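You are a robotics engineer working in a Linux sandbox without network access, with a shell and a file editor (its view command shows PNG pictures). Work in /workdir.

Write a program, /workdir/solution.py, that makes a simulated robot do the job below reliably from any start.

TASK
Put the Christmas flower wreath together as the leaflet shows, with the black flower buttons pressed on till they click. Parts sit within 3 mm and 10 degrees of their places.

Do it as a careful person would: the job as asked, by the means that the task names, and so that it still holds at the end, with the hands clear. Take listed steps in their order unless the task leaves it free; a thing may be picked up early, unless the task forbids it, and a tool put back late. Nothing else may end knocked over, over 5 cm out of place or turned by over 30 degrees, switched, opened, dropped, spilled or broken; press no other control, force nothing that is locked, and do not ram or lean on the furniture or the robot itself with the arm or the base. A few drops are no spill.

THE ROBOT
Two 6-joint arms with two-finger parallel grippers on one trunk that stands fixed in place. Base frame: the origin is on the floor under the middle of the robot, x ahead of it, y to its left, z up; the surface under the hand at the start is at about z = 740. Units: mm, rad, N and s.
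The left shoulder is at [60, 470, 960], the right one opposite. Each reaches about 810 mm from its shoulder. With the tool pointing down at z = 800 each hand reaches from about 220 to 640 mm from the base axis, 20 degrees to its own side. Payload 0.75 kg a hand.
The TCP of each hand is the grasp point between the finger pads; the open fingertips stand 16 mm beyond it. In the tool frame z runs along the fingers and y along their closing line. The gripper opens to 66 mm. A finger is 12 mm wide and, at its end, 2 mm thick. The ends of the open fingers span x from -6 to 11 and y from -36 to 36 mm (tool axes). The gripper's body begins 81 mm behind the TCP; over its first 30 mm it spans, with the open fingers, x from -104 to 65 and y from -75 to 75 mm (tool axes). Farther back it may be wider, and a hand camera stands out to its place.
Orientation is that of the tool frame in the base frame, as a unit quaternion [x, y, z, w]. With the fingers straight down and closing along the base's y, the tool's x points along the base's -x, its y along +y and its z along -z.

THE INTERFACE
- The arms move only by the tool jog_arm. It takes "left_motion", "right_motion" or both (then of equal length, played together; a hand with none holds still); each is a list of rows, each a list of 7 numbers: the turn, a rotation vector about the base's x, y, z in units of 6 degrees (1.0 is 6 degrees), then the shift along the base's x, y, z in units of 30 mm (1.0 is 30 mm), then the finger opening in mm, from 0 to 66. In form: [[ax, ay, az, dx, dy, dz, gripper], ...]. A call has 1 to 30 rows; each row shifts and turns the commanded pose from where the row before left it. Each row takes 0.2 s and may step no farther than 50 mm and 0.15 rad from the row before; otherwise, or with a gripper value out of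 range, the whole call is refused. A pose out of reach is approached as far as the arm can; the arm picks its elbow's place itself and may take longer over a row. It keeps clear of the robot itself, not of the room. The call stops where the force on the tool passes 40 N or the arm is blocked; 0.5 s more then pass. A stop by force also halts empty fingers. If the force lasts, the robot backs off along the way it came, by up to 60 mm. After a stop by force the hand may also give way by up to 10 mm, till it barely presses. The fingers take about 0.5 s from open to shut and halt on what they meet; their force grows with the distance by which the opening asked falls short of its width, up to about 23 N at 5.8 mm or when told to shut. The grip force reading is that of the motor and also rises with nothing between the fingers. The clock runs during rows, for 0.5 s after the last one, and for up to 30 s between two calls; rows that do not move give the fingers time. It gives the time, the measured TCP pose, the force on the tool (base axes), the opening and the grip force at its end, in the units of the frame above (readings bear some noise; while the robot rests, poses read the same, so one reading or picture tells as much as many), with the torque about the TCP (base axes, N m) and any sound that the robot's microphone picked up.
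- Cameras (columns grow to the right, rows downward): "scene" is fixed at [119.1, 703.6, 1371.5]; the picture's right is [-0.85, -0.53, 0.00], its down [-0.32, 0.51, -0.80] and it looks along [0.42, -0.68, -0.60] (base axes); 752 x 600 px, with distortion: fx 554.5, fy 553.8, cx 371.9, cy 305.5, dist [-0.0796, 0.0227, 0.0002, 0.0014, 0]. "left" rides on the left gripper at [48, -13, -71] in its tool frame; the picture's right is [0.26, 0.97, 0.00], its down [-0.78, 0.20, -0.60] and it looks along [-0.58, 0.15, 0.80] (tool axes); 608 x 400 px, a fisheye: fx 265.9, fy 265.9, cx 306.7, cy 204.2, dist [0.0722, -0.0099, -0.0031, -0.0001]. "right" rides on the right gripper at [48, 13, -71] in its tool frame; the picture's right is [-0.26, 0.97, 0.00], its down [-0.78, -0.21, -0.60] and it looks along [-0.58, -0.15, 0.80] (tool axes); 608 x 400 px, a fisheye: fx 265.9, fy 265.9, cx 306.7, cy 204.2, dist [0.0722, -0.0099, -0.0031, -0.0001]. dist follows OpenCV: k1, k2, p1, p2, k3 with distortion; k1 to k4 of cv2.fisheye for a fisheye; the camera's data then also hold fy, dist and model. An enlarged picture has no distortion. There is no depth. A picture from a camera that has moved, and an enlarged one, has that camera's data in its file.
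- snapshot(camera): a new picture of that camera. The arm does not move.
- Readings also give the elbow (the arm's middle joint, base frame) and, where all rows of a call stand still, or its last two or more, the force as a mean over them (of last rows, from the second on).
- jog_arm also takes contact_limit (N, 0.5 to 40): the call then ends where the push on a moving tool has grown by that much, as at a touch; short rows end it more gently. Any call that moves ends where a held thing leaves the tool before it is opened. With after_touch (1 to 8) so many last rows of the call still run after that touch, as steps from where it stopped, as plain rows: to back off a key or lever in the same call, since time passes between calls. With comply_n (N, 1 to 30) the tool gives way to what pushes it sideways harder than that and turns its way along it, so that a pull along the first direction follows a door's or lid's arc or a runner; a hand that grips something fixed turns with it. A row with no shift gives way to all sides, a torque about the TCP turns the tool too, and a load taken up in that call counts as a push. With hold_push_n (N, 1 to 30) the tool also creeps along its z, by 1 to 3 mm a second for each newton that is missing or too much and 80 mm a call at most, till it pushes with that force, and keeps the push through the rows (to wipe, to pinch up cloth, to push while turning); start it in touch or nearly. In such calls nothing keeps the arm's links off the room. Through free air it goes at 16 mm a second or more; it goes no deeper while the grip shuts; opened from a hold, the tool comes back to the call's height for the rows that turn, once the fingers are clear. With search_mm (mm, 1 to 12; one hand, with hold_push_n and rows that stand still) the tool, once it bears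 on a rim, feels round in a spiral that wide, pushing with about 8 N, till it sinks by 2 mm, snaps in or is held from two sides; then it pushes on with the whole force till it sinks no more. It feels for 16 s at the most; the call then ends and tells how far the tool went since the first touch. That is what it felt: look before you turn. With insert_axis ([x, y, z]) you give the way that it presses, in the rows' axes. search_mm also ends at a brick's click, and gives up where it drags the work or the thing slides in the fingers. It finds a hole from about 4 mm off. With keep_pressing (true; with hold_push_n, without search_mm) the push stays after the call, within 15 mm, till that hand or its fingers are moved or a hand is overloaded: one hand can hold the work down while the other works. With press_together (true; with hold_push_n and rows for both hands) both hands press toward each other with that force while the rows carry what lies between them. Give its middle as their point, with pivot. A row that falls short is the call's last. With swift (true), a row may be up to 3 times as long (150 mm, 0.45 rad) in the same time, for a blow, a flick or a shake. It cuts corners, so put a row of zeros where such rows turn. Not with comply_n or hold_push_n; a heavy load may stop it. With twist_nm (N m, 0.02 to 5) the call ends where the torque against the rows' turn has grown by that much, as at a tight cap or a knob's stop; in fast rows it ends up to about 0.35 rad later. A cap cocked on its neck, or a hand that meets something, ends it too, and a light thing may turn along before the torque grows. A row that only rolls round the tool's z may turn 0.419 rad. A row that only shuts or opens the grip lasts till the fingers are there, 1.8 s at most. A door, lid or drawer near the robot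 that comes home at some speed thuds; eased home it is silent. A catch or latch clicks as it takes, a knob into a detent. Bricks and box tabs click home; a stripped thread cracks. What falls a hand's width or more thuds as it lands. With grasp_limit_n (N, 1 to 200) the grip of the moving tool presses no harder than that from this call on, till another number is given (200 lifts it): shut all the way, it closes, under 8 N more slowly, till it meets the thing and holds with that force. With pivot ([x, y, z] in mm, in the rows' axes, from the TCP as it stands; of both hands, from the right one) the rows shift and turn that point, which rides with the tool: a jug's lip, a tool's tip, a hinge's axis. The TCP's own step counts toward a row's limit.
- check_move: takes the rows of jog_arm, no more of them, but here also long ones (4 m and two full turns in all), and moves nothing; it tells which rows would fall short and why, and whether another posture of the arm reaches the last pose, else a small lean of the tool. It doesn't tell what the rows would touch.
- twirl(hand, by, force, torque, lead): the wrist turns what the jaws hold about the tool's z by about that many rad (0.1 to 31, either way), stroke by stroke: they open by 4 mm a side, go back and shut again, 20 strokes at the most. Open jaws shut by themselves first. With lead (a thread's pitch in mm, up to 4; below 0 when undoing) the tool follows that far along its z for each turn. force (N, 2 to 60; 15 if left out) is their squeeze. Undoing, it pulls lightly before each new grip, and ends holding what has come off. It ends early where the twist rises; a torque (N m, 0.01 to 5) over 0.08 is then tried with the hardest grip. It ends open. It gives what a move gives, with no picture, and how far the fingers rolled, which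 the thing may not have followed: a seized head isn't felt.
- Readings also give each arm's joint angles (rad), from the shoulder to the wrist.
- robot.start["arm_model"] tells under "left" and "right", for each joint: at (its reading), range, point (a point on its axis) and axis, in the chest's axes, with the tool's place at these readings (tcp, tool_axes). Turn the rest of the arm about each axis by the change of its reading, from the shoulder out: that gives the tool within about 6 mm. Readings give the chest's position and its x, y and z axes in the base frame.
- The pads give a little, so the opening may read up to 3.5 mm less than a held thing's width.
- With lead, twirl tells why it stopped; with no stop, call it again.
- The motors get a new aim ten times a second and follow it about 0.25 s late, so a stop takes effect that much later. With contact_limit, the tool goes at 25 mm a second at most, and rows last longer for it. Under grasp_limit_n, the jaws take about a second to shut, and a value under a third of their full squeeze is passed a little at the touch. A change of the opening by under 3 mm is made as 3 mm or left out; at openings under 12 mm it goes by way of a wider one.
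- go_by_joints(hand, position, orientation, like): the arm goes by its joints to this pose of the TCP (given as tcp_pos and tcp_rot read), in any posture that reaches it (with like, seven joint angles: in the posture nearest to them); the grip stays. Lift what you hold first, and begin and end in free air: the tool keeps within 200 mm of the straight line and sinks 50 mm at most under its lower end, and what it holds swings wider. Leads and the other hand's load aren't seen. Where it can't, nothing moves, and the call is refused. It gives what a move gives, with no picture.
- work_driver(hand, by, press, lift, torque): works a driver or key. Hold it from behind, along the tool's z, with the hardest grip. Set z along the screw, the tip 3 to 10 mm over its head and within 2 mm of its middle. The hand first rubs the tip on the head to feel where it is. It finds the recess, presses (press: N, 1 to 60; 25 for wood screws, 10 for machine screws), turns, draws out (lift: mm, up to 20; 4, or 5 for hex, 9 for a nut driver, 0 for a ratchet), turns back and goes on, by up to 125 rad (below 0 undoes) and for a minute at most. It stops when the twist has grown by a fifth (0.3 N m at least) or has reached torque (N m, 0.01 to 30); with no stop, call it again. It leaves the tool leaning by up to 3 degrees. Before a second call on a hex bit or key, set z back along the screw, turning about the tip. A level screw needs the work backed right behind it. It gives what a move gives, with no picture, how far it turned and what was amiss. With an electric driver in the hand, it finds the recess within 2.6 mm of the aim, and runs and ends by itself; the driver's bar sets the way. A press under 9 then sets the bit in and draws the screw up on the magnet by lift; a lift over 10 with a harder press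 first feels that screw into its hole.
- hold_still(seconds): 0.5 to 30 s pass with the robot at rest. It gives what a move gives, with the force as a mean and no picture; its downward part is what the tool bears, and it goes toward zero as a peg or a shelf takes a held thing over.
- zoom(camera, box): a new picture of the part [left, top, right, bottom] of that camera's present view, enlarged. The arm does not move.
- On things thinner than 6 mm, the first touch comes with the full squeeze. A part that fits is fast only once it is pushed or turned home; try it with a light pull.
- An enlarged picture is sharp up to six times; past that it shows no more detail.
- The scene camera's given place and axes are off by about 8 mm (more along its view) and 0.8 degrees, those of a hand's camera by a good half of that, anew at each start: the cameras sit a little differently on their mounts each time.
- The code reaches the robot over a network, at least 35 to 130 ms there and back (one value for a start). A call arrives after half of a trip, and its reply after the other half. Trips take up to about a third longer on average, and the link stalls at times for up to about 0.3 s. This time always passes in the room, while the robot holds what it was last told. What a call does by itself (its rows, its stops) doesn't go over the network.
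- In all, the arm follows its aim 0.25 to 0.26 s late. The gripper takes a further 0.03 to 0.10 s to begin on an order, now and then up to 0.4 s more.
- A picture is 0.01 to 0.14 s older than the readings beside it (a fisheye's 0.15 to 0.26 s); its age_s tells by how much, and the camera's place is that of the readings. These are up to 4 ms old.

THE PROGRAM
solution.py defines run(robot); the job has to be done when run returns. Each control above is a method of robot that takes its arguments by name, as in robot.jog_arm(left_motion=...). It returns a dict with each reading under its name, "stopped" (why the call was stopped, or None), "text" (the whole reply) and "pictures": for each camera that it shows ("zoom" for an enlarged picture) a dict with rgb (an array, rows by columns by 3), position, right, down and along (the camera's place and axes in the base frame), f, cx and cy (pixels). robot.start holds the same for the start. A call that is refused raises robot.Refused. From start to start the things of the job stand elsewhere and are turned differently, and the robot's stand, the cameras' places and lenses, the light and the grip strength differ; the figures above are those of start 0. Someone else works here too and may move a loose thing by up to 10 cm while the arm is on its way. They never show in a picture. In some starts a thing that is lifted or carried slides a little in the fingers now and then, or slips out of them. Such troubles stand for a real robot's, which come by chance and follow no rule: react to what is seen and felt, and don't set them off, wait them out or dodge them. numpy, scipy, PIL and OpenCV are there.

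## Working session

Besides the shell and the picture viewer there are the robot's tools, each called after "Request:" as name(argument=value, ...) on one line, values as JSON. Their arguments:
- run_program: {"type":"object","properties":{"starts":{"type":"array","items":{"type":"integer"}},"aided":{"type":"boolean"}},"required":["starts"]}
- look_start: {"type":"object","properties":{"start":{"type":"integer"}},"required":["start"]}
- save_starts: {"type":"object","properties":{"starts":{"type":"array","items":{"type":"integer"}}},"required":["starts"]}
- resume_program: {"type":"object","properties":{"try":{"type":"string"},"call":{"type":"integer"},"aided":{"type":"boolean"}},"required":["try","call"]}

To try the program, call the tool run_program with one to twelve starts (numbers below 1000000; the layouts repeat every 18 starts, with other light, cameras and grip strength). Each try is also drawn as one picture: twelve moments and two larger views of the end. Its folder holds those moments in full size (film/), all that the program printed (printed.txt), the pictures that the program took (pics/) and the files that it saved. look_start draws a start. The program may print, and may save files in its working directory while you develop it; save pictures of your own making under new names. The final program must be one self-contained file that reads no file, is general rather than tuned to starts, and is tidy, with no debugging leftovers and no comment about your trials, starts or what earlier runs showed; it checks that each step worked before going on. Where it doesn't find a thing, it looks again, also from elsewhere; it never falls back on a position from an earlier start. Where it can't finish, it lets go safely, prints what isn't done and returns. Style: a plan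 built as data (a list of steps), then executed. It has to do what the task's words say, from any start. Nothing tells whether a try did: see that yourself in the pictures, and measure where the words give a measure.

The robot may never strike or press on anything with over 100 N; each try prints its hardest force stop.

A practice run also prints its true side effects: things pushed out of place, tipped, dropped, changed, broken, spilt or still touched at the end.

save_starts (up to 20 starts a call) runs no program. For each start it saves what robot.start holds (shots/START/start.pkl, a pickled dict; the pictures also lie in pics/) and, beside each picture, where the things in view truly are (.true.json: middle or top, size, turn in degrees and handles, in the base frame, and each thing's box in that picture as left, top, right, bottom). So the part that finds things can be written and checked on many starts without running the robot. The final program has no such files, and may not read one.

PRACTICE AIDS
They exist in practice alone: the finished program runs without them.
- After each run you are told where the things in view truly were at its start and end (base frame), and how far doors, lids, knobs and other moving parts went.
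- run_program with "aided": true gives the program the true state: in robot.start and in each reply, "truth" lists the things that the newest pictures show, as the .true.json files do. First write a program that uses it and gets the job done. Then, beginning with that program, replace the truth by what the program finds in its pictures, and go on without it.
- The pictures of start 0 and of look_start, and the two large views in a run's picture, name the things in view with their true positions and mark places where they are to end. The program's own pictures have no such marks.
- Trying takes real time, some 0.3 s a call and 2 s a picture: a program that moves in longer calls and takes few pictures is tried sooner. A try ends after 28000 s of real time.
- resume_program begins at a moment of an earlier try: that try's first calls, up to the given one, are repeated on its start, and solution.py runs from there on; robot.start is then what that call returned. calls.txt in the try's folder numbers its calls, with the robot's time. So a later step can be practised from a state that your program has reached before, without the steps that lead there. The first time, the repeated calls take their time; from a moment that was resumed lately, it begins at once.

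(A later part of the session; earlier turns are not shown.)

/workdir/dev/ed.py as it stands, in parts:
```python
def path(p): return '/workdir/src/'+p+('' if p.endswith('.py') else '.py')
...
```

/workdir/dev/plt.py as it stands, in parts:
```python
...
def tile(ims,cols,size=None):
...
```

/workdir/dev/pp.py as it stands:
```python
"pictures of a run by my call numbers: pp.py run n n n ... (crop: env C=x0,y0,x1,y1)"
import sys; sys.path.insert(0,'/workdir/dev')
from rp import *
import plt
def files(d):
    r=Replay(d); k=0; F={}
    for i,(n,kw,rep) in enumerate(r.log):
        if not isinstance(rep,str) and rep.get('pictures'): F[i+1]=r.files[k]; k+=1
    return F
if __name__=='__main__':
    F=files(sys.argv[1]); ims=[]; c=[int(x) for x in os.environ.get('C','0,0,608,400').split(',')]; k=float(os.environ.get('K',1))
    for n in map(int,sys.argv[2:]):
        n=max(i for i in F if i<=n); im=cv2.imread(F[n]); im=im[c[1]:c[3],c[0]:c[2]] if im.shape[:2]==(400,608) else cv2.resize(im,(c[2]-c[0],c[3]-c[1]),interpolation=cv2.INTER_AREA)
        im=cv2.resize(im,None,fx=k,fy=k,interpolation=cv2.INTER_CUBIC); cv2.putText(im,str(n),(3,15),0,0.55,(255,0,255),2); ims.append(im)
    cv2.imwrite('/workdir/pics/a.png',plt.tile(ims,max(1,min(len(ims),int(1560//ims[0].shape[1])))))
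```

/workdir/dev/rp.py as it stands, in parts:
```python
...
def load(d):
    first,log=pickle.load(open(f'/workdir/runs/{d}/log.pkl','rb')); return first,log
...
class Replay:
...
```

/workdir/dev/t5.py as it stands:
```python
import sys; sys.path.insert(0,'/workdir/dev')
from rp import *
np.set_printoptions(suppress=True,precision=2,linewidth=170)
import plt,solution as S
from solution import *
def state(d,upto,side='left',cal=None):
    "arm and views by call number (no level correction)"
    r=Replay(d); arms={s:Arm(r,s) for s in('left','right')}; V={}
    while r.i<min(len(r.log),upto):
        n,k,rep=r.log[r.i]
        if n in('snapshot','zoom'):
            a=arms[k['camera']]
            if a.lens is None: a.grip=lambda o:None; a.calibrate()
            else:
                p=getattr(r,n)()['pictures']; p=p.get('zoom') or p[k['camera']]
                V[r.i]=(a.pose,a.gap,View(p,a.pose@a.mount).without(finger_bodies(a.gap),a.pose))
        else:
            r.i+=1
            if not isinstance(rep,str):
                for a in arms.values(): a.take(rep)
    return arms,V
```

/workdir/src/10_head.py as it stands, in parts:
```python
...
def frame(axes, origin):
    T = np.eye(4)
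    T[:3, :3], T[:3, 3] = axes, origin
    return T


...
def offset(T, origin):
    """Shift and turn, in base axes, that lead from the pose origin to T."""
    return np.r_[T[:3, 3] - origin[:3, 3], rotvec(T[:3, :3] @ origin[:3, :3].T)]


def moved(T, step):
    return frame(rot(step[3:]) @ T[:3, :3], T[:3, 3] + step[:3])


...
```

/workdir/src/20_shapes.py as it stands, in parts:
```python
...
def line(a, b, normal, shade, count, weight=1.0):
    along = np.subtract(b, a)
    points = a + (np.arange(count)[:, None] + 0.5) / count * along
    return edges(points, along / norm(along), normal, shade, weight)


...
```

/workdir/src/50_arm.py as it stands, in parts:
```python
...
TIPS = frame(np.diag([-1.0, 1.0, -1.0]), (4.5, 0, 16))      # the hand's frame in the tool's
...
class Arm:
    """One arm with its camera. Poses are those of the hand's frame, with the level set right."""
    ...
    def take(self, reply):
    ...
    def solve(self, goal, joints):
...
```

```bash
cd /workdir && cat dev/plt.py | head -40; cat > dev/t12.py <<'E'
import sys; sys.path.insert(0,'/workdir/dev')
from t5 import *
for d in sys.argv[1:]:
    r=Replay(d); a=Arm(r,'left'); aim=None; out=[]
    for i,(n,k,rep) in enumerate(r.log):
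        if isinstance(rep,str) or n in('snapshot','zoom'): continue
        a.take(rep)
        if n=='go_by_joints' and k['hand']=='left':
            aim=frame(Rotation.from_quat(k['orientation']).as_matrix(),k['position']); print('sync',i+1)
        elif n=='jog_arm' and 'left_motion' in k and aim is not None:
            for row in k['left_motion']:
                row=np.array(row); aim=moved(aim,np.r_[row[3:6]*30,row[:3]*radians(6)])
            if rep['stopped']: aim=None; continue
            e=offset(aim@TIPS,a.reading); q=a.solve(aim@TIPS,a.joints)-a.joints
            if len(k['left_motion'])==10: out.append(np.r_[i+1,e[:3],e[3:]*1e3,q*1e3])
    out=np.array(out)
    for c in np.array_split(out,14): print(np.round(c.mean(0),1))
E
cd dev && python3 t12.py 029_start104 029_start103 029_start101
```

```text
import numpy as np, cv2
COL=[(200,0,0),(0,0,220),(0,150,0),(200,0,200),(0,150,200),(0,0,0)]
def panel(series,w=1200,h=200,title='',line=True):
    im=np.full((h,w,3),255,np.uint8)
    S=[(np.arange(len(s)),np.asarray(s,float)) if not isinstance(s,tuple) else (np.asarray(s[0],float),np.asarray(s[1],float)) for s in series]
    x0=min(s[0].min() for s in S);x1=max(s[0].max() for s in S);y0=min(np.nanmin(s[1]) for s in S);y1=max(np.nanmax(s[1]) for s in S)
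    if y1==y0:y1+=1
    for k in range(5):
        y=int(h-10-(h-20)*k/4); cv2.line(im,(50,y),(w,y),(220,220,220)); cv2.putText(im,'%.4g'%(y0+(y1-y0)*k/4),(0,y+4),0,0.4,(0,0,0))
    for i,(x,y) in enumerate(S):
        P=np.c_[55+(x-x0)/(x1-x0+1e-9)*(w-65),h-10-(y-y0)/(y1-y0)*(h-20)]
        P=P[np.isfinite(P).all(1)].astype(np.int32)
        if line: cv2.polylines(im,[P],False,COL[i%6],1,cv2.LINE_AA)
        for p in P: cv2.circle(im,tuple(int(v) for v in p),2,COL[i%6],-1)
    cv2.putText(im,title+' x %.4g..%.4g'%(x0,x1),(60,15),0,0.5,(0,0,0))
    return im
def save(fn,panels): cv2.imwrite(fn,np.vstack(panels))
def tile(ims,cols,size=None):
    ims=[np.ascontiguousarray(i if i.ndim==3 else np.dstack([i]*3)) for i in ims]
    if size: ims=[cv2.resize(i,(size,int(round(size*i.shape[0]/i.shape[1]))),interpolation=cv2.INTER_AREA) for i in ims]
    H=max(i.shape[0] for i in ims);W=max(i.shape[1] for i in ims)
    rows=(len(ims)+cols-1)//cols
    out=np.zeros((rows*H,cols*W,3),np.uint8)
    for k,i in enumerate(ims): out[k//cols*H:k//cols*H+i.shape[0],k%cols*W:k%cols*W+i.shape[1]]=i
    return out
sync 2
sync 462
sync 473
sync 512
[50.9  1.5 -0.5  3.3 -7.4 -4.4  2.  -2.8 -6.5  1.   3.3 -2.9 -2.6]
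[88.3  0.5  0.5  0.8 -5.8 -0.4  4.2 -5.  -1.4  1.2  6.9 -2.2 -6.5]
[145.1   2.    0.6   2.3  -7.2  -7.1   2.4  -4.2  -5.8   3.    3.6  -6.7  -4.1]
[180.1   2.2   1.1   2.7  -5.8  -4.3   3.6  -5.3  -6.4   2.1   2.8  -2.8  -3.3]
[204.7   2.3   0.8   3.7  -6.4  -8.6   3.2  -4.   -8.1   2.7   2.4  -5.2  -2.5]
[221.7   1.7   0.3   0.8  -5.2  -7.3   4.3  -2.3  -2.4   3.4   4.9  -9.6  -3.4]
[231.3   2.9   1.4   3.6  -8.1  -8.5   5.2  -6.1  -6.7   1.4   7.7  -4.3  -6.7]
[242.7   2.5   2.4   3.8  -8.7  -8.6   5.1  -7.9  -9.1   5.7  10.3  -5.2 -11.1]
[295.9   2.4   2.    3.9 -11.3  -6.9   2.   -8.1 -12.6  10.3   6.9  -9.4 -10.1]
[330.3   2.6   2.8   4.1 -10.1  -4.8   1.9 -10.5 -12.1   7.6   7.9  -5.4 -12.6]
[370.9   3.4   3.2   5.7  -8.5  -7.6   4.2 -10.2 -15.3   8.3   2.9  -4.1  -7.5]
[426.7   4.3   3.7   5.7  -9.3  -7.2   3.7 -12.8 -14.5   6.1   4.9  -2.6 -12.1]
[452.5   4.4   5.5   2.   -4.2  -3.6   2.8 -13.3 -10.6  13.   -1.4  -7.2 -10.8]
[492.8   1.6  -0.3   2.2  -7.3  -7.6   1.1  -1.8  -5.7   3.4   4.1  -7.3  -2.8]
sync 2
[73.3  1.2 -0.7  2.7 -8.7 -1.2  0.6 -4.  -5.4 -0.3  6.  -1.8 -7.3]
[108.2   1.3  -1.7   3.3 -10.5  -1.8   1.3  -2.8  -5.3  -2.5   4.4  -2.4  -4.2]
[123.4   2.9  -3.2   6.3 -14.7  -2.1   1.2  -4.2  -7.1  -9.6   3.9   2.   -4.7]
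[135.5   3.5  -2.4   6.6 -14.2  -4.5   1.1  -4.9  -9.5  -5.7   1.3   0.1  -4.3]
[153.    4.2  -3.3   5.6 -14.8  -3.7   0.6  -5.9  -4.4 -12.4   2.4   1.4  -6.4]
[174.    3.8  -1.9   4.6  -5.5  -1.3   2.2  -5.   -3.8 -14.    2.5  12.   -5.7]
[201.    4.5  -2.8   7.  -15.   -3.4  -1.   -6.9  -9.2  -9.5   2.8   2.9  -9.4]
[215.8   5.5  -2.6   9.  -14.8  -4.5   1.8  -8.5 -11.7 -11.4   1.6   7.2  -7.9]
[238.8   6.1  -1.6   9.6 -13.3  -3.4   3.1 -11.3 -14.7 -10.8   4.8  11.5 -12.5]
[278.    6.3  -2.   10.1 -16.6  -4.7   0.8 -10.9 -16.3  -7.5   2.2   5.8 -11.6]
[294.    7.   -1.7  10.8 -17.4  -8.5  -0.2 -11.2 -19.1  -4.9  -1.4   4.2 -10.8]
[306.2   7.5  -1.   11.6 -17.1  -8.6   0.7 -12.6 -21.3  -3.9  -1.4   6.4 -11. ]
[324.5   8.5  -0.7  12.6 -17.5  -8.    3.  -15.3 -22.7  -5.7  -0.6  11.8  -9.7]
[345.5   6.9   3.3   7.7   1.8   3.1   2.5 -26.3 -25.3  -5.4  23.7 -18.2 -52. ]
sync 2
[47.5  1.4 -0.2  2.7 -7.9 -1.8  2.6 -5.1 -5.3 -1.2  7.7  0.4 -8. ]
[104.8   2.9  -1.5   4.2  -7.1  -7.6   1.5  -2.3  -7.6  -6.1   1.5   2.9  -1.7]
[129.    2.7  -1.8   3.8  -9.4  -2.3   2.7  -3.2  -2.8  -9.8   7.7   3.6  -4.8]
[148.8   3.6  -0.3   3.1  -5.9  -5.3   1.4  -5.2  -3.5  -7.4   2.7   3.3  -5.7]
[171.8   3.6  -0.2   2.4  -5.8  -6.1   2.3  -3.9  -0.3  -9.1   3.5   0.9  -3.7]
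[183.    4.3   0.2   2.3  -5.1  -6.    0.8  -5.6   1.  -10.9   1.6   1.8  -5.7]
[194.4   4.2   0.6   2.7  -4.9  -4.6   1.5  -6.4   0.3 -11.    2.4   3.9  -6.4]
[210.2   4.1   0.7   1.8  -4.5  -5.5  -0.5  -6.3   1.   -8.9   1.4   0.5  -7.6]
[220.8   4.3   1.3   0.1  -9.6  -7.    0.2  -9.1   3.1  -6.2   7.4  -7.4 -13. ]
[236.4   3.7   2.2  -2.6  -8.9  -8.2   0.2  -9.1  10.6  -9.8  12.4  -9.2 -17. ]
[248.6   4.1   2.5   0.5  -8.9  -3.6  -0.3 -11.6   3.4  -9.1  11.5  -1.3 -18.9]
[263.8   4.1   2.3   0.   -9.1  -0.2  -0.7 -12.2   4.5  -7.7  12.    0.8 -20.1]
[272.8   4.    2.7  -0.3 -10.6  -1.5  -1.1 -13.3   4.   -4.8  14.2  -2.1 -23.6]
[286.6   4.4   2.3   0.4 -13.   -7.5  -4.2 -12.6   2.3  -3.4  13.8  -7.5 -26.4]
```

```bash
cd /workdir && for s in 101 102 103 104 105 106; do echo == $s; grep -E "at grip|held|STEP|TROUBLE" runs/029_start$s/notes.txt | awk '/held/{ if(!p || /slid/){print; p=1}; next} {p=0} /at grip/{g=$0;next} {print}' | cut -c1-110; done; grep -A1 "slid?" runs/029_start10[3456]/notes.txt | cut -c1-150
```

```text
== 101
[32 50] STEP leaf pair None [97.5  0.   0.   0.   0.  50. ]
[42 71] held [-0.47  0.12 -1.11  0.27  0.15 -0.27] 0.75 gap 19.40
[51 84] STEP leaf pair None [ -0.  -97.5   0.    0.    0.  -40. ]
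[59 100] held [-0.23  0.12 -0.66  0.76 -0.4  -0.24] 0.76 gap 19.40
[93 150] STEP leaf pair None [  0.   97.5   0.    0.    0.  140. ]
[101 163] held [-0.82  0.08 -0.72  0.1   0.13 -0.33] 0.66 gap 19.40
[112 179] STEP leaf pair None [ -97.5    0.     0.     0.     0.  -130. ]
[120 192] held [-0.63  0.12 -0.91 -0.03  0.58 -0.05] 0.84 gap 19.40
[133 214] STEP flower orange [ 0.  97.5  8.   0.   0.  90. ]
[143 235] held [ 0.31  1.87 -2.01  0.01  0.3  53.52] 0.92 gap 44.60
[154 254] STEP flower pink [97.5  0.   8.   0.   0.   0. ]
[164 274] held [ 0.52 -1.62 -1.79  0.74  0.04 17.89] 0.94 gap 45.00
[227 424] TROUBLE the flower does not go on
[238 451] STEP flower pink [97.5  0.   8.   0.   0.   0. ]
[249 475] held [-0.19 -1.65 -0.41  0.17  0.17 18.96] 0.92 gap 45.00
[289 542] TROUBLE the flower is not in the hand
[297 562] STEP flower pink [97.5  0.   8.   0.   0.   0. ]
[299 568] TROUBLE the flower is not where it was
[303 575] STEP flower pink [97.5  0.   8.   0.   0.   0. ]
[315 594] TROUBLE the flower is not where it was
== 102
[59 108] STEP leaf pair None [ -97.5    0.     0.     0.     0.  -130. ]
[68 127] held [ -0.37   0.13  -3.13   0.33   0.09 179.72] 0.80 gap 19.60
[77 141] STEP leaf pair None [  0.   97.5   0.    0.    0.  140. ]
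[86 158] held [ -0.14   0.1   -1.88   0.35   0.33 179.88] 0.74 gap 19.60
[131 222] STEP leaf pair None [ -0.  -97.5   0.    0.    0.  -40. ]
[140 241] held [  -1.12    0.09   -1.92    0.01    0.32 -179.99] 0.74 gap 19.60
[180 297] STEP leaf pair None [97.5  0.   0.   0.   0.  50. ]
[189 315] held [  -0.03    0.1    -2.88    0.23    0.24 -179.64] 0.72 gap 19.60
[203 339] STEP flower pink [97.5  0.   8.   0.   0.   0. ]
[214 359] held [-0.07 -1.71 -0.94  0.03  0.28 18.5 ] 0.92 gap 44.80
[257 419] STEP flower yellow [ -0.  -97.5   8.    0.    0.  -90. ]
[263 430] TROUBLE the flower is out of reach
[267 435] STEP flower yellow [ -0.  -97.5   8.    0.    0.  -90. ]
[273 445] TROUBLE the flower is out of reach
[277 450] STEP flower yellow [ -0.  -97.5   8.    0.    0.  -90. ]
[283 460] TROUBLE the flower is out of reach
[287 465] STEP flower yellow [ -0.  -97.5   8.    0.    0.  -90. ]
[293 475] TROUBLE the flower is out of reach
== 103
[74 114] STEP leaf pair None [ -97.5    0.     0.     0.     0.  -130. ]
[84 134] held [ -0.13   0.11  -1.32  -0.1    0.6  179.71] 0.65 gap 19.60
[92 144] STEP leaf pair None [ -0.  -97.5   0.    0.    0.  -40. ]
[106 172] held [  0.99   0.09  -2.13  -0.09   0.85 179.78] 0.71 gap 19.60
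[175 326] TROUBLE the leaf pair does not go on
[186 352] STEP leaf pair None [ -0.  -97.5   0.    0.    0.  -40. ]
[195 370] held [ -1.49   0.16  -1.01   0.04   0.7  179.75] 0.73 gap 19.60
[252 499] TROUBLE the leaf pair does not go on
[260 517] STEP leaf pair None [ -0.  -97.5   0.    0.    0.  -40. ]
[268 532] held [ -0.73   0.07  -0.54  -0.55   0.75 177.49] 0.76 gap 19.60
[347 721] TROUBLE the leaf pair does not go on
[358 748] STEP leaf pair None [ -0.  -97.5   0.    0.    0.  -40. ]
[360 752] TROUBLE what looked like a leaf pair is none
== 104
[32 50] STEP leaf pair None [  0.   97.5   0.    0.    0.  140. ]
[41 69] held [ 0.35  0.13 -0.68  0.26  0.98  6.95] 0.68 gap 19.40
[75 120] STEP leaf pair None [97.5  0.   0.   0.   0.  50. ]
[87 144] held [ 0.51  0.12 -1.43  0.62  0.28  0.49] 0.67 gap 19.60
[98 160] STEP leaf pair None [ -0.  -97.5   0.    0.    0.  -40. ]
[107 176] held [-0.08  0.18 -2.73  0.88  0.07  0.69] 0.71 gap 19.60
[151 235] STEP leaf pair None [ -97.5    0.     0.     0.     0.  -130. ]
[160 250] held [-0.03  0.18 -2.59  1.18 -0.12  0.53] 0.71 gap 19.60
[171 269] STEP flower yellow [ -0.  -97.5   8.    0.    0.  -90. ]
[180 283] held [ 0.2   1.82 -1.5   0.16  0.22 53.91] 0.89 gap 44.80
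[194 306] STEP flower teal [-97.5   0.    8.    0.    0.  180. ]
[202 319] held [ 1.74 -1.76 -6.13 -0.11  0.75 15.27] 0.92 gap 44.40
[293 460] STEP flower pink [97.5  0.   8.   0.   0.   0. ]
[301 475] held [ 0.33 -1.66 -2.81  0.64  0.38 18.27] 0.93 gap 44.80
[316 501] STEP flower orange [ 0.  97.5  8.   0.   0.  90. ]
[324 516] held [ 1.61  1.92 -0.71  0.67  0.87 55.9 ] 0.89 gap 44.60
[333 529] STEP button None [97.5  0.  16.   0.   0.   0. ]
[347 551] held [  1.39   0.6   -5.9    1.75  -0.9  -15.41] 0.66 gap 15.00
[362 570] STEP button None [ 0.  97.5 16.   0.   0.  90. ]
[373 587] held [ 0.29  0.61 -6.8   1.22 -0.8  14.95] 0.66 gap 14.60
[430 666] STEP button None [ -0.  -97.5  16.    0.    0.  -90. ]
[441 681] held [ 0.65  0.55 -6.74  0.63 -0.82 14.92] 0.75 gap 14.80
[459 710] TROUBLE the hand was stopped on its way down
[468 728] TROUBLE in put_back the hand was stopped on its way down
[475 737] STEP button None [ -0.  -97.5  16.    0.    0.  -90. ]
[477 741] TROUBLE the button is not where it was
[481 747] STEP button None [ -0.  -97.5  16.    0.    0.  -90. ]
[486 754] TROUBLE what looked like a button is none
[490 760] STEP button None [ -0.  -97.5  16.    0.    0.  -90. ]
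[502 779] held [ 0.35  0.44 -9.76  0.43 -0.85 15.03] 0.83 gap 14.40
[508 789] TROUBLE the hand was stopped on its way down
== 105
[34 54] STEP leaf pair None [97.5  0.   0.   0.   0.  50. ]
[45 76] held [-1.49  0.09 -1.35  0.98  0.23  0.34] 0.72 gap 19.50
[93 162] TROUBLE the leaf pair does not go on
[104 188] STEP leaf pair None [97.5  0.   0.   0.   0.  50. ]
[117 213] held [ 0.27  0.09 -0.83  1.1  -0.13 -0.19] 0.72 gap 19.50
[127 228] STEP leaf pair None [  0.   97.5   0.    0.    0.  140. ]
[129 232] TROUBLE the leaf pair is not where it was
[133 240] STEP leaf pair None [  0.   97.5   0.    0.    0.  140. ]
[143 258] held [ 0.25  0.08 -1.52  0.91  0.07 -0.28] 0.75 gap 19.50
[177 306] STEP leaf pair None [ -97.5    0.     0.     0.     0.  -130. ]
[185 318] held [ 0.53  0.08 -0.12  0.79  0.28  0.26] 0.68 gap 19.50
[220 373] TROUBLE the leaf pair does not go on
[228 388] STEP leaf pair None [ -97.5    0.     0.     0.     0.  -130. ]
[236 401] held [ 1.    0.09 -2.49  0.6  -0.21  0.13] 0.70 gap 19.50
[245 414] STEP leaf pair None [ -0.  -97.5   0.    0.    0.  -40. ]
[263 445] TROUBLE the hand was stopped on its way down
== 106
[32 49] STEP leaf pair None [ -97.5    0.     0.     0.     0.  -130. ]
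[42 70] held [-1.17  0.18 -1.15  0.33  0.18 -0.03] 0.78 gap 19.60
[51 83] STEP leaf pair None [  0.   97.5   0.    0.    0.  140. ]
[59 98] held [ 0.22  0.18 -0.07  0.5  -0.23  0.35] 0.65 gap 19.60
[119 207] TROUBLE the leaf pair does not go on
[126 221] STEP leaf pair None [  0.   97.5   0.    0.    0.  140. ]
[134 235] held [-0.18  0.12 -0.45  0.44  0.18 -0.09] 0.65 gap 19.60
[174 299] TROUBLE the leaf pair does not go on
[185 324] STEP leaf pair None [  0.   97.5   0.    0.    0.  140. ]
[197 344] held [-0.61  0.17  0.3   0.35  0.19  0.27] 0.65 gap 19.60
[252 443] TROUBLE the leaf pair does not go on
[263 466] STEP leaf pair None [  0.   97.5   0.    0.    0.  140. ]
[265 470] TROUBLE the leaf pair is not where it was
runs/029_start103/notes.txt:[307 618] slid? 0.43 0.65
runs/029_start103/notes.txt-[307 618] held [ -1.85   0.14   2.27   1.18  13.24 179.14] 0.65 gap 19.60
--
runs/029_start103/notes.txt:[346 716] slid? 0.24 0.67
runs/029_start103/notes.txt-[346 716] held [  -1.81    0.06    6.96    2.16   34.17 -179.89] 0.67 gap 19.60
--
runs/029_start104/notes.txt:[212 337] slid? 0.58 0.93
runs/029_start104/notes.txt-[212 337] held [ 0.22 -1.74 -3.96 -0.59 12.22 15.97] 0.93 gap 44.60
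--
runs/029_start104/notes.txt:[450 693] slid? 0.28 0.51
runs/029_start104/notes.txt-[450 693] held [ -4.3   -1.46   5.2    1.79 -17.26  14.88] 0.51 gap 14.60
--
runs/029_start104/notes.txt:[458 708] slid? 0.52 0.62
runs/029_start104/notes.txt-[458 708] held [ -2.79  -1.43   7.42   3.21 -31.92  15.15] 0.62 gap 14.50
--
runs/029_start105/notes.txt:[50 84] slid? 0.46 0.73
runs/029_start105/notes.txt-[50 84] held [-2.51  0.09 -0.6   0.93  8.86  0.11] 0.73 gap 19.50
--
runs/029_start106/notes.txt:[233 412] slid? 0.53 0.64
runs/029_start106/notes.txt-[233 412] held [-0.38  0.22  0.82  0.89 -6.57  0.45] 0.64 gap 19.60
```

```bash
cd /workdir && C=0,0,608,400 K=1.25 python3 dev/pp.py 029_start101 168 && cp pics/a.png pics/b.png && C=0,0,608,400 K=1.25 python3 dev/pp.py 029_start103 112 && python3 -c "
import cv2,numpy as np
cv2.imwrite('pics/a.png',np.hstack([cv2.imread('pics/b.png'),cv2.imread('pics/a.png')]))"; grep -E "^\[(16[4-9]|170) " runs/029_start101/notes.txt | cut -c1-170;  grep -E "^\[(10[6-9]|11[0-4]) " runs/029_start103/notes.txt | cut -c1-170
```

```text
[164 274] held [ 0.52 -1.62 -1.79  0.74  0.04 17.89] 0.94 gap 45.00
[164 274] ring [426.17 133.21 754.    -0.15  -0.46  56.98] q 0.67 129 marks 25 64 [0.2  0.31 0.23 0.47 0.3  0.55]
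[165 276] land [ 0.19 -0.2   0.09 -0.08 -1.45 -3.45] [-1.54  0.71  0.79  0.2  -3.44 -1.41]
[166 276] held [ 0.5  -1.61 -1.74  0.79 -0.02 17.91] 0.91 gap 45.00
[166 276] ring [425.33 133.17 754.3   -0.17  -0.09  56.86] q 0.64 108 marks 21 64 [0.19 0.3  0.23 0.4  0.26 0.51]
[166 276] misfit [-0.24 -0.39 18.97] [ 0.11 -0.06 -0.07]
[168 278] held [ 0.51 -1.59 -1.7   0.97 -0.1  17.94] 0.88 gap 45.00
[168 278] ring [424.56 133.12 754.32  -0.01   0.07  56.9 ] q 0.72 80 marks 3 20 [0.23 0.4  0.21 0.42 0.24 0.66]
[168 278] ring [424.45 133.25 754.32  -0.09   0.03  67.46] q 0.54 67 marks 5 36 [0.21 0.34 0.21 0.39 0.25 0.53]
[170 285] ring [429.22 134.4  754.49  -0.14  -0.28  58.94] q 0.56 291 marks 125 254 [0.16 0.19 0.4  0.61 0.5  0.22]
[170 285] misfit [ -10.57 -101.64  219.25] [  -4.17    8.73 -155.42]
[106 172] held [  0.99   0.09  -2.13  -0.09   0.85 179.78] 0.71 gap 19.60
[106 172] ring [369.45 -31.74 753.97  -0.01  -0.02 -98.68] q 0.73 144 marks 38 67 [0.15 0.23 0.31 0.35 0.39 0.39]
[107 174] land [-2.49  1.29 -2.44  1.73  5.88 -3.08] [ 0.27  0.84  0.01  2.59 -3.17  1.19]
[108 177] land [-2.66  0.72 -1.66 -2.12  7.93  1.47] [-0.79  1.12 -0.66  1.74 -0.    1.78]
[109 180] land [-0.05 -0.53 -0.87 -4.37  4.11 -1.23] [-0.81  0.91 -1.01 -0.01  1.64  1.29]
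[110 180] held [  1.01   0.09  -2.11  -0.6    0.9  179.89] 0.78 gap 19.60
[110 180] ring [369.48 -32.18 753.86  -0.19   0.03 -98.76] q 0.69 101 marks 14 34 [0.18 0.21 0.25 0.34 0.42 0.38]
[110 180] misfit [ 0.37 -0.47 26.14] [0.72 0.58 0.09]
[112 182] held [   0.98    0.13   -2.09   -0.73    1.1  -179.97] 0.63 gap 19.60
[112 182] ring [368.91 -31.72 753.72   0.04   0.04 -98.76] q 0.82 71 marks 0 0 [0.16 0.24 0.24 0.34 0.37 0.97]
[112 182] ring [ 368.88  -31.75  753.67    0.03    0.06 -111.18] q 0.66 70 marks 1 22 [0.17 0.26 0.26 0.39 0.4  2.32]
[114 186] ring [369.01 -28.38 754.85  -0.18   0.   -97.51] q 0.64 339 marks 140 264 [0.13 0.14 0.34 0.55 0.47 0.2 ]
[114 186] misfit [ -4.26  74.52 218.91] [-1.93  0.99 79.15]
```

View /workdir/pics/a.png

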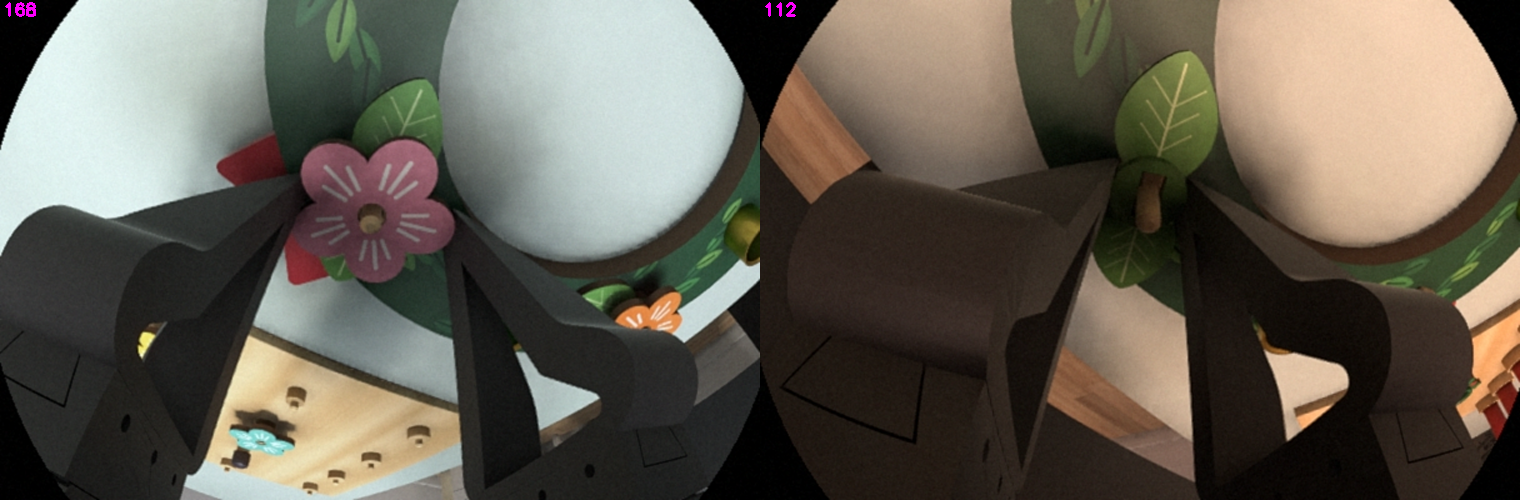

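```bash
cd /workdir && for s in 105 101 102 104; do echo == $s; grep -E "misfit|STEP|TROUBLE|CHECK" runs/029_start$s/notes.txt | awk '/misfit/{l=$0; n=split($0,a,/[][]/); split(a[4],v," "); if (v[3]<9.5) {print prev " => " a[4] a[6]} prev=a[2] ":" a[4] a[6]; next} {print}' | tr -s ' ' | cut -c1-130 | head -42; done
```

```text
== 105
[34 54] STEP leaf pair None [97.5 0. 0. 0. 0. 50. ]
48 81:-0.05 0.19 27.18 0.16 -0.22 -0.16 => 1.36 0.44 6.17 4.19 6.45 -0.79
60 104: 0.16 0.14 27.3 0.35 -0.35 -0.11 => 0.83 0.55 5.43 2.68 4.05 -0.65
74 131:-0.16 -0.5 26.89-0.2 -0.12 -0.3 => 0.12 -0.04 1.99-0.52 -0.23 -0.4 
79 138: 0.53 -0.2 26.23 0.12 -0.09 -0.12 => 0.85 -0.15 5.95 1.2 2.12 -0.06
90 158:-0.48 -0.61 26.97 0.28 -0.09 -0.03 => -0.54 -0.04 2.37-0.24 0. -0.2 
[93 162] TROUBLE the leaf pair does not go on
[104 188] STEP leaf pair None [97.5 0. 0. 0. 0. 50. ]
122 223:-0.26 0.54 27.77 0.37 -0.22 -0.2 => -0.69 -0.09 0.94-0.29 -0.19 -0.5 
[127 228] CHECK leaf pair [ 0.69 0.32 0.77 -0.15 -0.13 -0.15] 0.78
[127 228] STEP leaf pair None [ 0. 97.5 0. 0. 0. 140. ]
[129 232] TROUBLE the leaf pair is not where it was
[133 240] STEP leaf pair None [ 0. 97.5 0. 0. 0. 140. ]
147 266:-0.54 -0.17 26.37 0.37 0.56 -0.12 => -0.41 -0.46 0.41-0.13 -0.02 -0.03
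[152 271] CHECK leaf pair [ 0.1 -0.25 -0.04 0.6 0.52 0.06] 0.72
[177 306] STEP leaf pair None [ -97.5 0. 0. 0. 0. -130. ]
188 323:-0.58 0.28 27.36-0.16 0.21 -0.24 => -0.71 0.4 1.52-0.19 0.27 -0.3 
194 333: 0.29 0.39 27.06-0.03 -0.01 0.17 => -0.61 0.41 1.54-0.49 -0.01 -0.11
200 342: 0.63 -0.39 27.7 0.08 -0.22 0.2 => -0.65 0.52 1.56-0.2 -0.12 0.04
209 357:-0.4 0.07 26.83-0.27 0.2 0.17 => -0.64 0.54 1.66-0.74 -0.14 0.19
217 369:-0.22 -0.71 26.39-0.2 -0.08 -0.1 => -0.67 0.52 1.66-0.53 -0.28 -0.26
[220 373] TROUBLE the leaf pair does not go on
[228 388] STEP leaf pair None [ -97.5 0. 0. 0. 0. -130. ]
240 408: 0.03 0.63 28.020.05 0.34 0.17 => -0.64 0.58 0.83-0.54 -0.07 0.11
[245 414] CHECK leaf pair [ 0.77 -0.38 0.99 -0.09 -0.34 0.25] 0.67
[245 414] STEP leaf pair None [ -0. -97.5 0. 0. 0. -40. ]
[263 445] TROUBLE the hand was stopped on its way down
== 101
[32 50] STEP leaf pair None [97.5 0. 0. 0. 0. 50. ]
46 79:-0.19 0.34 27.78 0.09 -0.05 0.32 => -0.46 -0.02 0.160.04 0.04 0.89
[51 84] CHECK leaf pair [-0.06 0.21 -0.18 0.61 0.25 1.08] 0.71
[51 84] STEP leaf pair None [ -0. -97.5 0. 0. 0. -40. ]
63 108: 0.04 0.55 27.22-0.05 -0.16 0.25 => -0.06 0.39 0.73-0.02 -0.18 0.6 
[68 114] CHECK leaf pair [ 0.16 -0.15 0.8 -0.22 -0.22 0.8 ] 0.68
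[93 150] STEP leaf pair None [ 0. 97.5 0. 0. 0. 140. ]
107 173: 0.27 -0.35 26.26 0.02 -0.01 -0.04 => 0.37 0.3 0.83-0.26 0.17 0.49
[112 179] CHECK leaf pair [-0.28 -0.12 0.94 -0.55 -0.49 0.57] 0.67
[112 179] STEP leaf pair None [ -97.5 0. 0. 0. 0. -130. ]
128 208: 0.15 -0.54 27.27 0.09 -0.09 0.09 => -0.74 -0.21 0.33 0.08 -0.38 0.76
[133 214] CHECK leaf pair [-0.21 0.08 0.25 0.27 0.44 1.14] 0.70
[133 214] STEP flower orange [ 0. 97.5 8. 0. 0. 90. ]
149 248: 0.24 0.49 18.12-0.09 0.45 0.15 => -0.21 0.73 0.62-0.1 0.45 0.77
[154 254] CHECK flower [ 0.52 -0.2 0.62 -0.13 -0.61 0.76] 0.91
[154 254] STEP flower pink [97.5 0. 8. 0. 0. 0. ]
[227 424] TROUBLE the flower does not go on
[238 451] STEP flower pink [97.5 0. 8. 0. 0. 0. ]
262 496:-0.57 0.16 19.71 0.51 0.16 -0.12 => -0.97 0.13 2.92 0.63 -0.61 0.55
279 529: 0.21 -0.5 18.520.2 0.14 0.1 => -0.38 0.2 6.43 5.45 -0.28 1.22
[289 542] TROUBLE the flower is not in the hand
[297 562] STEP flower pink [97.5 0. 8. 0. 0. 0. ]
[299 568] TROUBLE the flower is not where it was
[303 575] STEP flower pink [97.5 0. 8. 0. 0. 0. ]
[315 594] TROUBLE the flower is not where it was
== 102
[59 108] STEP leaf pair None [ -97.5 0. 0. 0. 0. -130. ]
72 135:-0.37 -0.39 26.630.24 0.13 0.02 => -0.44 0.02 0.04-0.24 -0.19 0.47
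[77 141] CHECK leaf pair [-0.29 0.03 0.09 0.4 0.42 0.57] 0.77
[77 141] STEP leaf pair None [ 0. 97.5 0. 0. 0. 140. ]
90 166: 0.33 0.14 26.480.01 0.11 0.15 => -0.12 0.35 0.19 0.07 -0.16 0.34
[95 172] CHECK leaf pair [ 0.26 -0.27 0.38 -0.14 -0.21 0.57] 0.78
[131 222] STEP leaf pair None [ -0. -97.5 0. 0. 0. -40. ]
142 244:-0.21 0.36 26.310.27 0.29 0.27 => 0.27 0.39 0.25 0.16 -0.07 0.51
[147 249] CHECK leaf pair [-0.1 -0.26 0.66 0.08 -0.4 0.68] 0.74
[180 297] STEP leaf pair None [97.5 0. 0. 0. 0. 50. ]
198 334:-0.33 0.16 27.57-0.18 -0. -0.08 => -0.36 0.41 0.34 0.19 -0.01 0.48
[203 339] CHECK leaf pair [ 0.32 -0.26 0.42 -0.32 -0.11 0.58] 0.75
[203 339] STEP flower pink [97.5 0. 8. 0. 0. 0. ]
218 367:-0.14 0.37 18.25-0.01 -0.1 0.23 => -0.51 0.54 0.21-0.11 -0.03 0.79
[223 372] CHECK flower [ 0.53 -0.25 0.54 0.08 -0.47 0.97] 0.93
[257 419] STEP flower yellow [ -0. -97.5 8. 0. 0. -90. ]
[263 430] TROUBLE the flower is out of reach
[267 435] STEP flower yellow [ -0. -97.5 8. 0. 0. -90. ]
[273 445] TROUBLE the flower is out of reach
[277 450] STEP flower yellow [ -0. -97.5 8. 0. 0. -90. ]
[283 460] TROUBLE the flower is out of reach
[287 465] STEP flower yellow [ -0. -97.5 8. 0. 0. -90. ]
[293 475] TROUBLE the flower is out of reach
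== 104
[32 50] STEP leaf pair None [ 0. 97.5 0. 0. 0. 140. ]
47 82: 0.08 -0.53 27.34-0.12 0.25 -0.18 => -0.5 0.22 0.17-0.32 -0.15 0. 
[52 88] CHECK leaf pair [-0.25 0.27 -0.05 0.44 0.19 -0.04] 0.71
[75 120] STEP leaf pair None [97.5 0. 0. 0. 0. 50. ]
93 155:-0.1 0.02 26.34 0.33 0.16 -0.03 => 0.22 -0.3 0.92 0.36 0.21 -0.31
[98 160] CHECK leaf pair [-0.23 0.24 0.7 -0.44 -0.29 -0.3 ] 0.75
[98 160] STEP leaf pair None [ -0. -97.5 0. 0. 0. -40. ]
110 181:-0.26 0.27 27.39 0.34 -0.45 -0.27 => 0.05 0.36 0.46 0.38 -0.33 -0.48
[115 186] CHECK leaf pair [ 0.09 -0.31 0.7 -0.19 -0.28 -0.29] 0.71
[151 235] STEP leaf pair None [ -97.5 0. 0. 0. 0. -130. ]
166 264:-0.19 0.06 25.99 0.41 0.35 -0.2 => 0.24 -0.45 0.64-0.26 0.35 -0.27
[171 269] CHECK leaf pair [-0.42 0.19 0.57 -0.33 -0.35 -0.26] 0.75
[171 269] STEP flower yellow [ -0. -97.5 8. 0. 0. -90. ]
189 302: 0.56 -0.2 18.36-0.41 0.13 0.11 => 0.19 -0.47 0.77-1.75 0.38 -0.56
[194 306] CHECK flower [-0.43 0.17 0.36 -0.02 0.13 -0.54] 0.92
[194 306] STEP flower teal [-97.5 0. 8. 0. 0. 180. ]
210 334:-0.32 0.35 18.8 0.24 0.06 -0.05 => -0.84 0.34 7.8 10.77 3.51 0.74
218 346: 0.71 0.37 19.56-0.11 -0.31 -0.04 => 0. 0.57 8.455.52 0.33 0.7 
248 404:-0.46 -0.09 19.150.08 0.09 0.1 => 0.17 -0.2 0.540.04 0.1 0.11
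[253 409] CHECK flower [-0.26 0.03 0.51 0.2 -0.09 0.13] 0.91
[293 460] STEP flower pink [97.5 0. 8. 0. 0. 0. ]
311 496:-0.28 0.27 19.63 0.02 0. -0.03 => 0.39 -0.02 0.320.05 0.04 0.07
[316 501] CHECK flower [-0.38 -0.19 0.45 0.07 -0.26 -0. ] 0.94
[316 501] STEP flower orange [ 0. 97.5 8. 0. 0. 90. ]
328 524: 0.27 -0.63 19.04 0.14 -0.4 -0.23 => -0.05 0.52 0.06 0.2 -0.68 -0.36
[333 529] CHECK flower [-0.25 0.52 0.31 0.02 0.6 -0.35] 0.93
[333 529] STEP button None [97.5 0. 16. 0. 0. 0. ]
354 564:-0.55 -0.16 10.5 -0.14 -0.19 -0.24 => 0.31 -0.09 1.24-0.79 -0.25 -0.08
[362 570] CHECK button [ 0.37 -0.17 0.61 -0.33 -0.26 -0. ] 0.80
[362 570] STEP button None [ 0. 97.5 16. 0. 0. 90. ]
379 598:-0.38 -0.29 9.99 0.25 -0.05 -0.38 => 0.26 -0.28 0.99-0.73 0.03 -0.35
[387 604] CHECK button [-0.4 -0.07 -0.03 0.16 0.66 -0. ] 0.72
[430 666] STEP button None [ -0. -97.5 16. 0. 0. -90. ]
[459 710] TROUBLE the hand was stopped on its way down
[468 728] TROUBLE in put_back the hand was stopped on its way down
[475 737] STEP button None [ -0. -97.5 16. 0. 0. -90. ]
[477 741] TROUBLE the button is not where it was
[481 747] STEP button None [ -0. -97.5 16. 0. 0. -90. ]
[486 754] TROUBLE what looked like a button is none
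[490 760] STEP button None [ -0. -97.5 16. 0. 0. -90. ]
[508 789] TROUBLE the hand was stopped on its way down
```

```bash
cd /workdir && ls shots/1/pics; python3 - <<'E'
import sys; sys.path.insert(0,'dev')
import cv2,json,numpy as np,plt,glob
ims=[]
for s in (0,3,8,10,12,15):
    m=json.load(open(f'shots/{s}/pics/000_scene.json')); im=cv2.imread(f'shots/{s}/pics/000_scene.png')
    R=np.array([m['right'],m['down'],m['along']]); p=np.array(m['position'])
    xs=np.arange(900,100,-2.5); ys=np.arange(750,-550,-2.5)
    P=np.dstack([np.repeat(xs[:,None],len(ys),1),np.repeat(ys[None],len(xs),0),np.full((len(xs),len(ys)),742.)])
    c=(P-p)@R.T; K=np.array([[m['f'],0,m['cx']],[0,m.get('fy',m['f']),m['cy']],[0,0,1]])
    uv,_=cv2.projectPoints(c.reshape(-1,3),np.zeros(3),np.zeros(3),K,np.array(m['dist']))
    o=cv2.remap(im,uv.reshape(len(xs),len(ys),2).astype(np.float32),None,cv2.INTER_LINEAR)
    for x in range(200,900,100): cv2.line(o,(0,int((900-x)/2.5)),(8,int((900-x)/2.5)),(255,0,255)); cv2.putText(o,str(x),(10,int((900-x)/2.5)+4),0,0.35,(255,0,255))
    for y in range(-400,701,200): cv2.putText(o,str(y),(int((750-y)/2.5)-10,315),0,0.35,(255,0,255))
    cv2.putText(o,str(s),(480,20),0,0.6,(255,0,255),2)
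    ims.append(o)
cv2.imwrite('pics/a.png',plt.tile(ims,3))
E
python3 - <<'E'
import json,numpy as np,glob
for s in range(18):
    t=json.load(open(f'/workdir/shots/{s}/pics/000_scene.true.json'))
    t=t if isinstance(t,list) else t.get('things',t)
    if s==0: print(t[0] if isinstance(t,list) else list(t.items())[0])
E
```

```text
000_left.json
000_left.png
000_left.true.json
000_right.json
000_right.png
000_right.true.json
000_scene.json
000_scene.png
000_scene.true.json
{'name': 'wreath ring', 'centre': [527.0, -50.0, 759.0], 'size': [245.0, 267.0, 37.0], 'yaw': -88.0, 'tilt': 0, 'foot_top_z': [740.0, 777.0], 'box': [336, 247, 477, 331]}
```

View /workdir/pics/a.png

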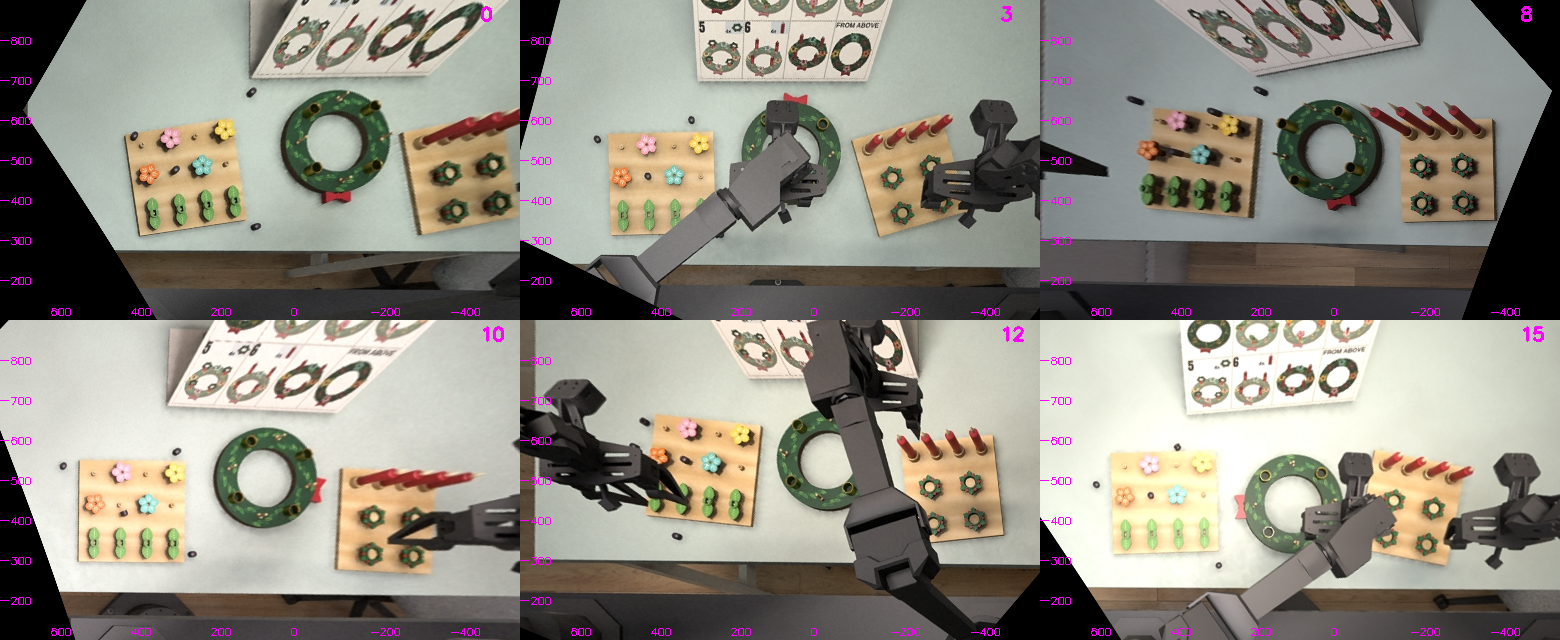

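```bash
cd /workdir && for d in runs/028_start0 runs/029_start10*; do echo $d $(stat -c %y $d/solution.py | cut -c12-19) $(ls -tr $d/pics | head -1 | xargs -I{} stat -c %y $d/pics/{} | cut -c12-19) $(stat -c %y $d/log.pkl | cut -c12-19) $(stat -c %y $d/film.png | cut -c12-19) $(tail -1 $d/calls.txt); done; stat -c %y solution.py; python3 - <<'E'
import json,numpy as np,glob
L=np.array([60,470]);R=np.array([60,-470])
for s in range(18):
    seen={}
    for c in ('scene','left','right'):
        for t in json.load(open(f'/workdir/shots/{s}/pics/000_{c}.true.json')): seen[t['name']]=t
    def far(k,S): 
        v=[np.linalg.norm(np.array(t['centre'][:2])-S) for n,t in seen.items() if k in n and 'centre' in t and 'board' not in n and 'tray' not in n]; return int(max(v)) if v else 0
    if s==0: print(list(seen))
    print(s,'leaf',far('leaf ',L),'flower',[far(c,L) for c in('pink','yellow')],'button',[(int(t['centre'][0]),int(t['centre'][1]),t['tilt']) for n,t in seen.items() if 'button' in n],'collar',far('collar',R),'candle',far('candle',R))
E
```

```text
runs/028_start0 23:04:24 00:00:00 23:15:10 00:00:00 917 1507.0 s jog_arm
runs/029_start101 23:19:26 00:00:00 23:28:15 00:00:00 318 600.6 s jog_arm
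runs/029_start102 23:19:12 00:00:00 23:26:31 00:00:00 296 482.4 s jog_arm
runs/029_start103 23:19:12 00:00:00 23:30:13 00:00:00 363 758.1 s jog_arm
runs/029_start104 23:19:25 00:00:00 23:33:53 00:00:00 513 798.3 s jog_arm
runs/029_start105 23:19:13 00:00:00 23:25:46 00:00:00 268 452.6 s jog_arm
runs/029_start106 23:19:13 00:00:00 23:25:38 00:00:00 268 476.0 s jog_arm
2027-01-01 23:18:35.875700917 +0000
Traceback (most recent call last):
  File "<stdin>", line 6, in <module>
TypeError: string indices must be integers, not 'str'
```

```bash
cd /workdir && python3 - <<'E'
import json,numpy as np,glob
L=np.array([60,470]);R=np.array([60,-470])
for s in range(18):
    seen={}
    for c in ('scene','left','right'):
        T=json.load(open(f'/workdir/shots/{s}/pics/000_{c}.true.json'))
        T=T if isinstance(T,list) else T['things']
        for t in T: seen[t['name']]=t
    def far(k,S): 
        v=[np.linalg.norm(np.array(t['centre'][:2])-S) for n,t in seen.items() if k in n and 'centre' in t and 'board' not in n and 'tray' not in n]; return int(max(v)) if v else 0
    if s==0: print(list(seen))
    print(s,'leaf',far('leaf ',L),'flower',[far(c,L) for c in('pink','yellow')],'button',[(int(t['centre'][0]),int(t['centre'][1]),t['tilt']) for n,t in seen.items() if 'button' in n],'collar',far('collar',R),'candle',far('candle',R))
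E
```

```text
['wreath ring', 'wooden leaf pair', 'pink wooden flower', 'holly collar', 'red battery candle', 'orange wooden flower', 'teal wooden flower', 'yellow wooden flower']
0 leaf 431 flower [495, 557] button [] collar 422 candle 508
1 leaf 338 flower [426, 474] button [] collar 430 candle 517
2 leaf 395 flower [483, 532] button [] collar 383 candle 471
3 leaf 350 flower [462, 497] button [] collar 453 candle 540
4 leaf 363 flower [465, 505] button [] collar 396 candle 484
5 leaf 284 flower [437, 445] button [] collar 427 candle 513
6 leaf 294 flower [427, 449] button [] collar 454 candle 538
7 leaf 390 flower [522, 546] button [] collar 460 candle 548
8 leaf 381 flower [512, 537] button [] collar 446 candle 533
9 leaf 431 flower [500, 560] button [] collar 418 candle 505
10 leaf 320 flower [460, 477] button [] collar 418 candle 502
11 leaf 306 flower [438, 461] button [] collar 451 candle 535
12 leaf 456 flower [562, 603] button [] collar 421 candle 507
13 leaf 370 flower [452, 503] button [] collar 343 candle 432
14 leaf 334 flower [454, 484] button [] collar 386 candle 471
15 leaf 337 flower [470, 493] button [] collar 435 candle 514
16 leaf 387 flower [513, 540] button [] collar 441 candle 528
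17 leaf 303 flower [413, 448] button [] collar 393 candle 480
```

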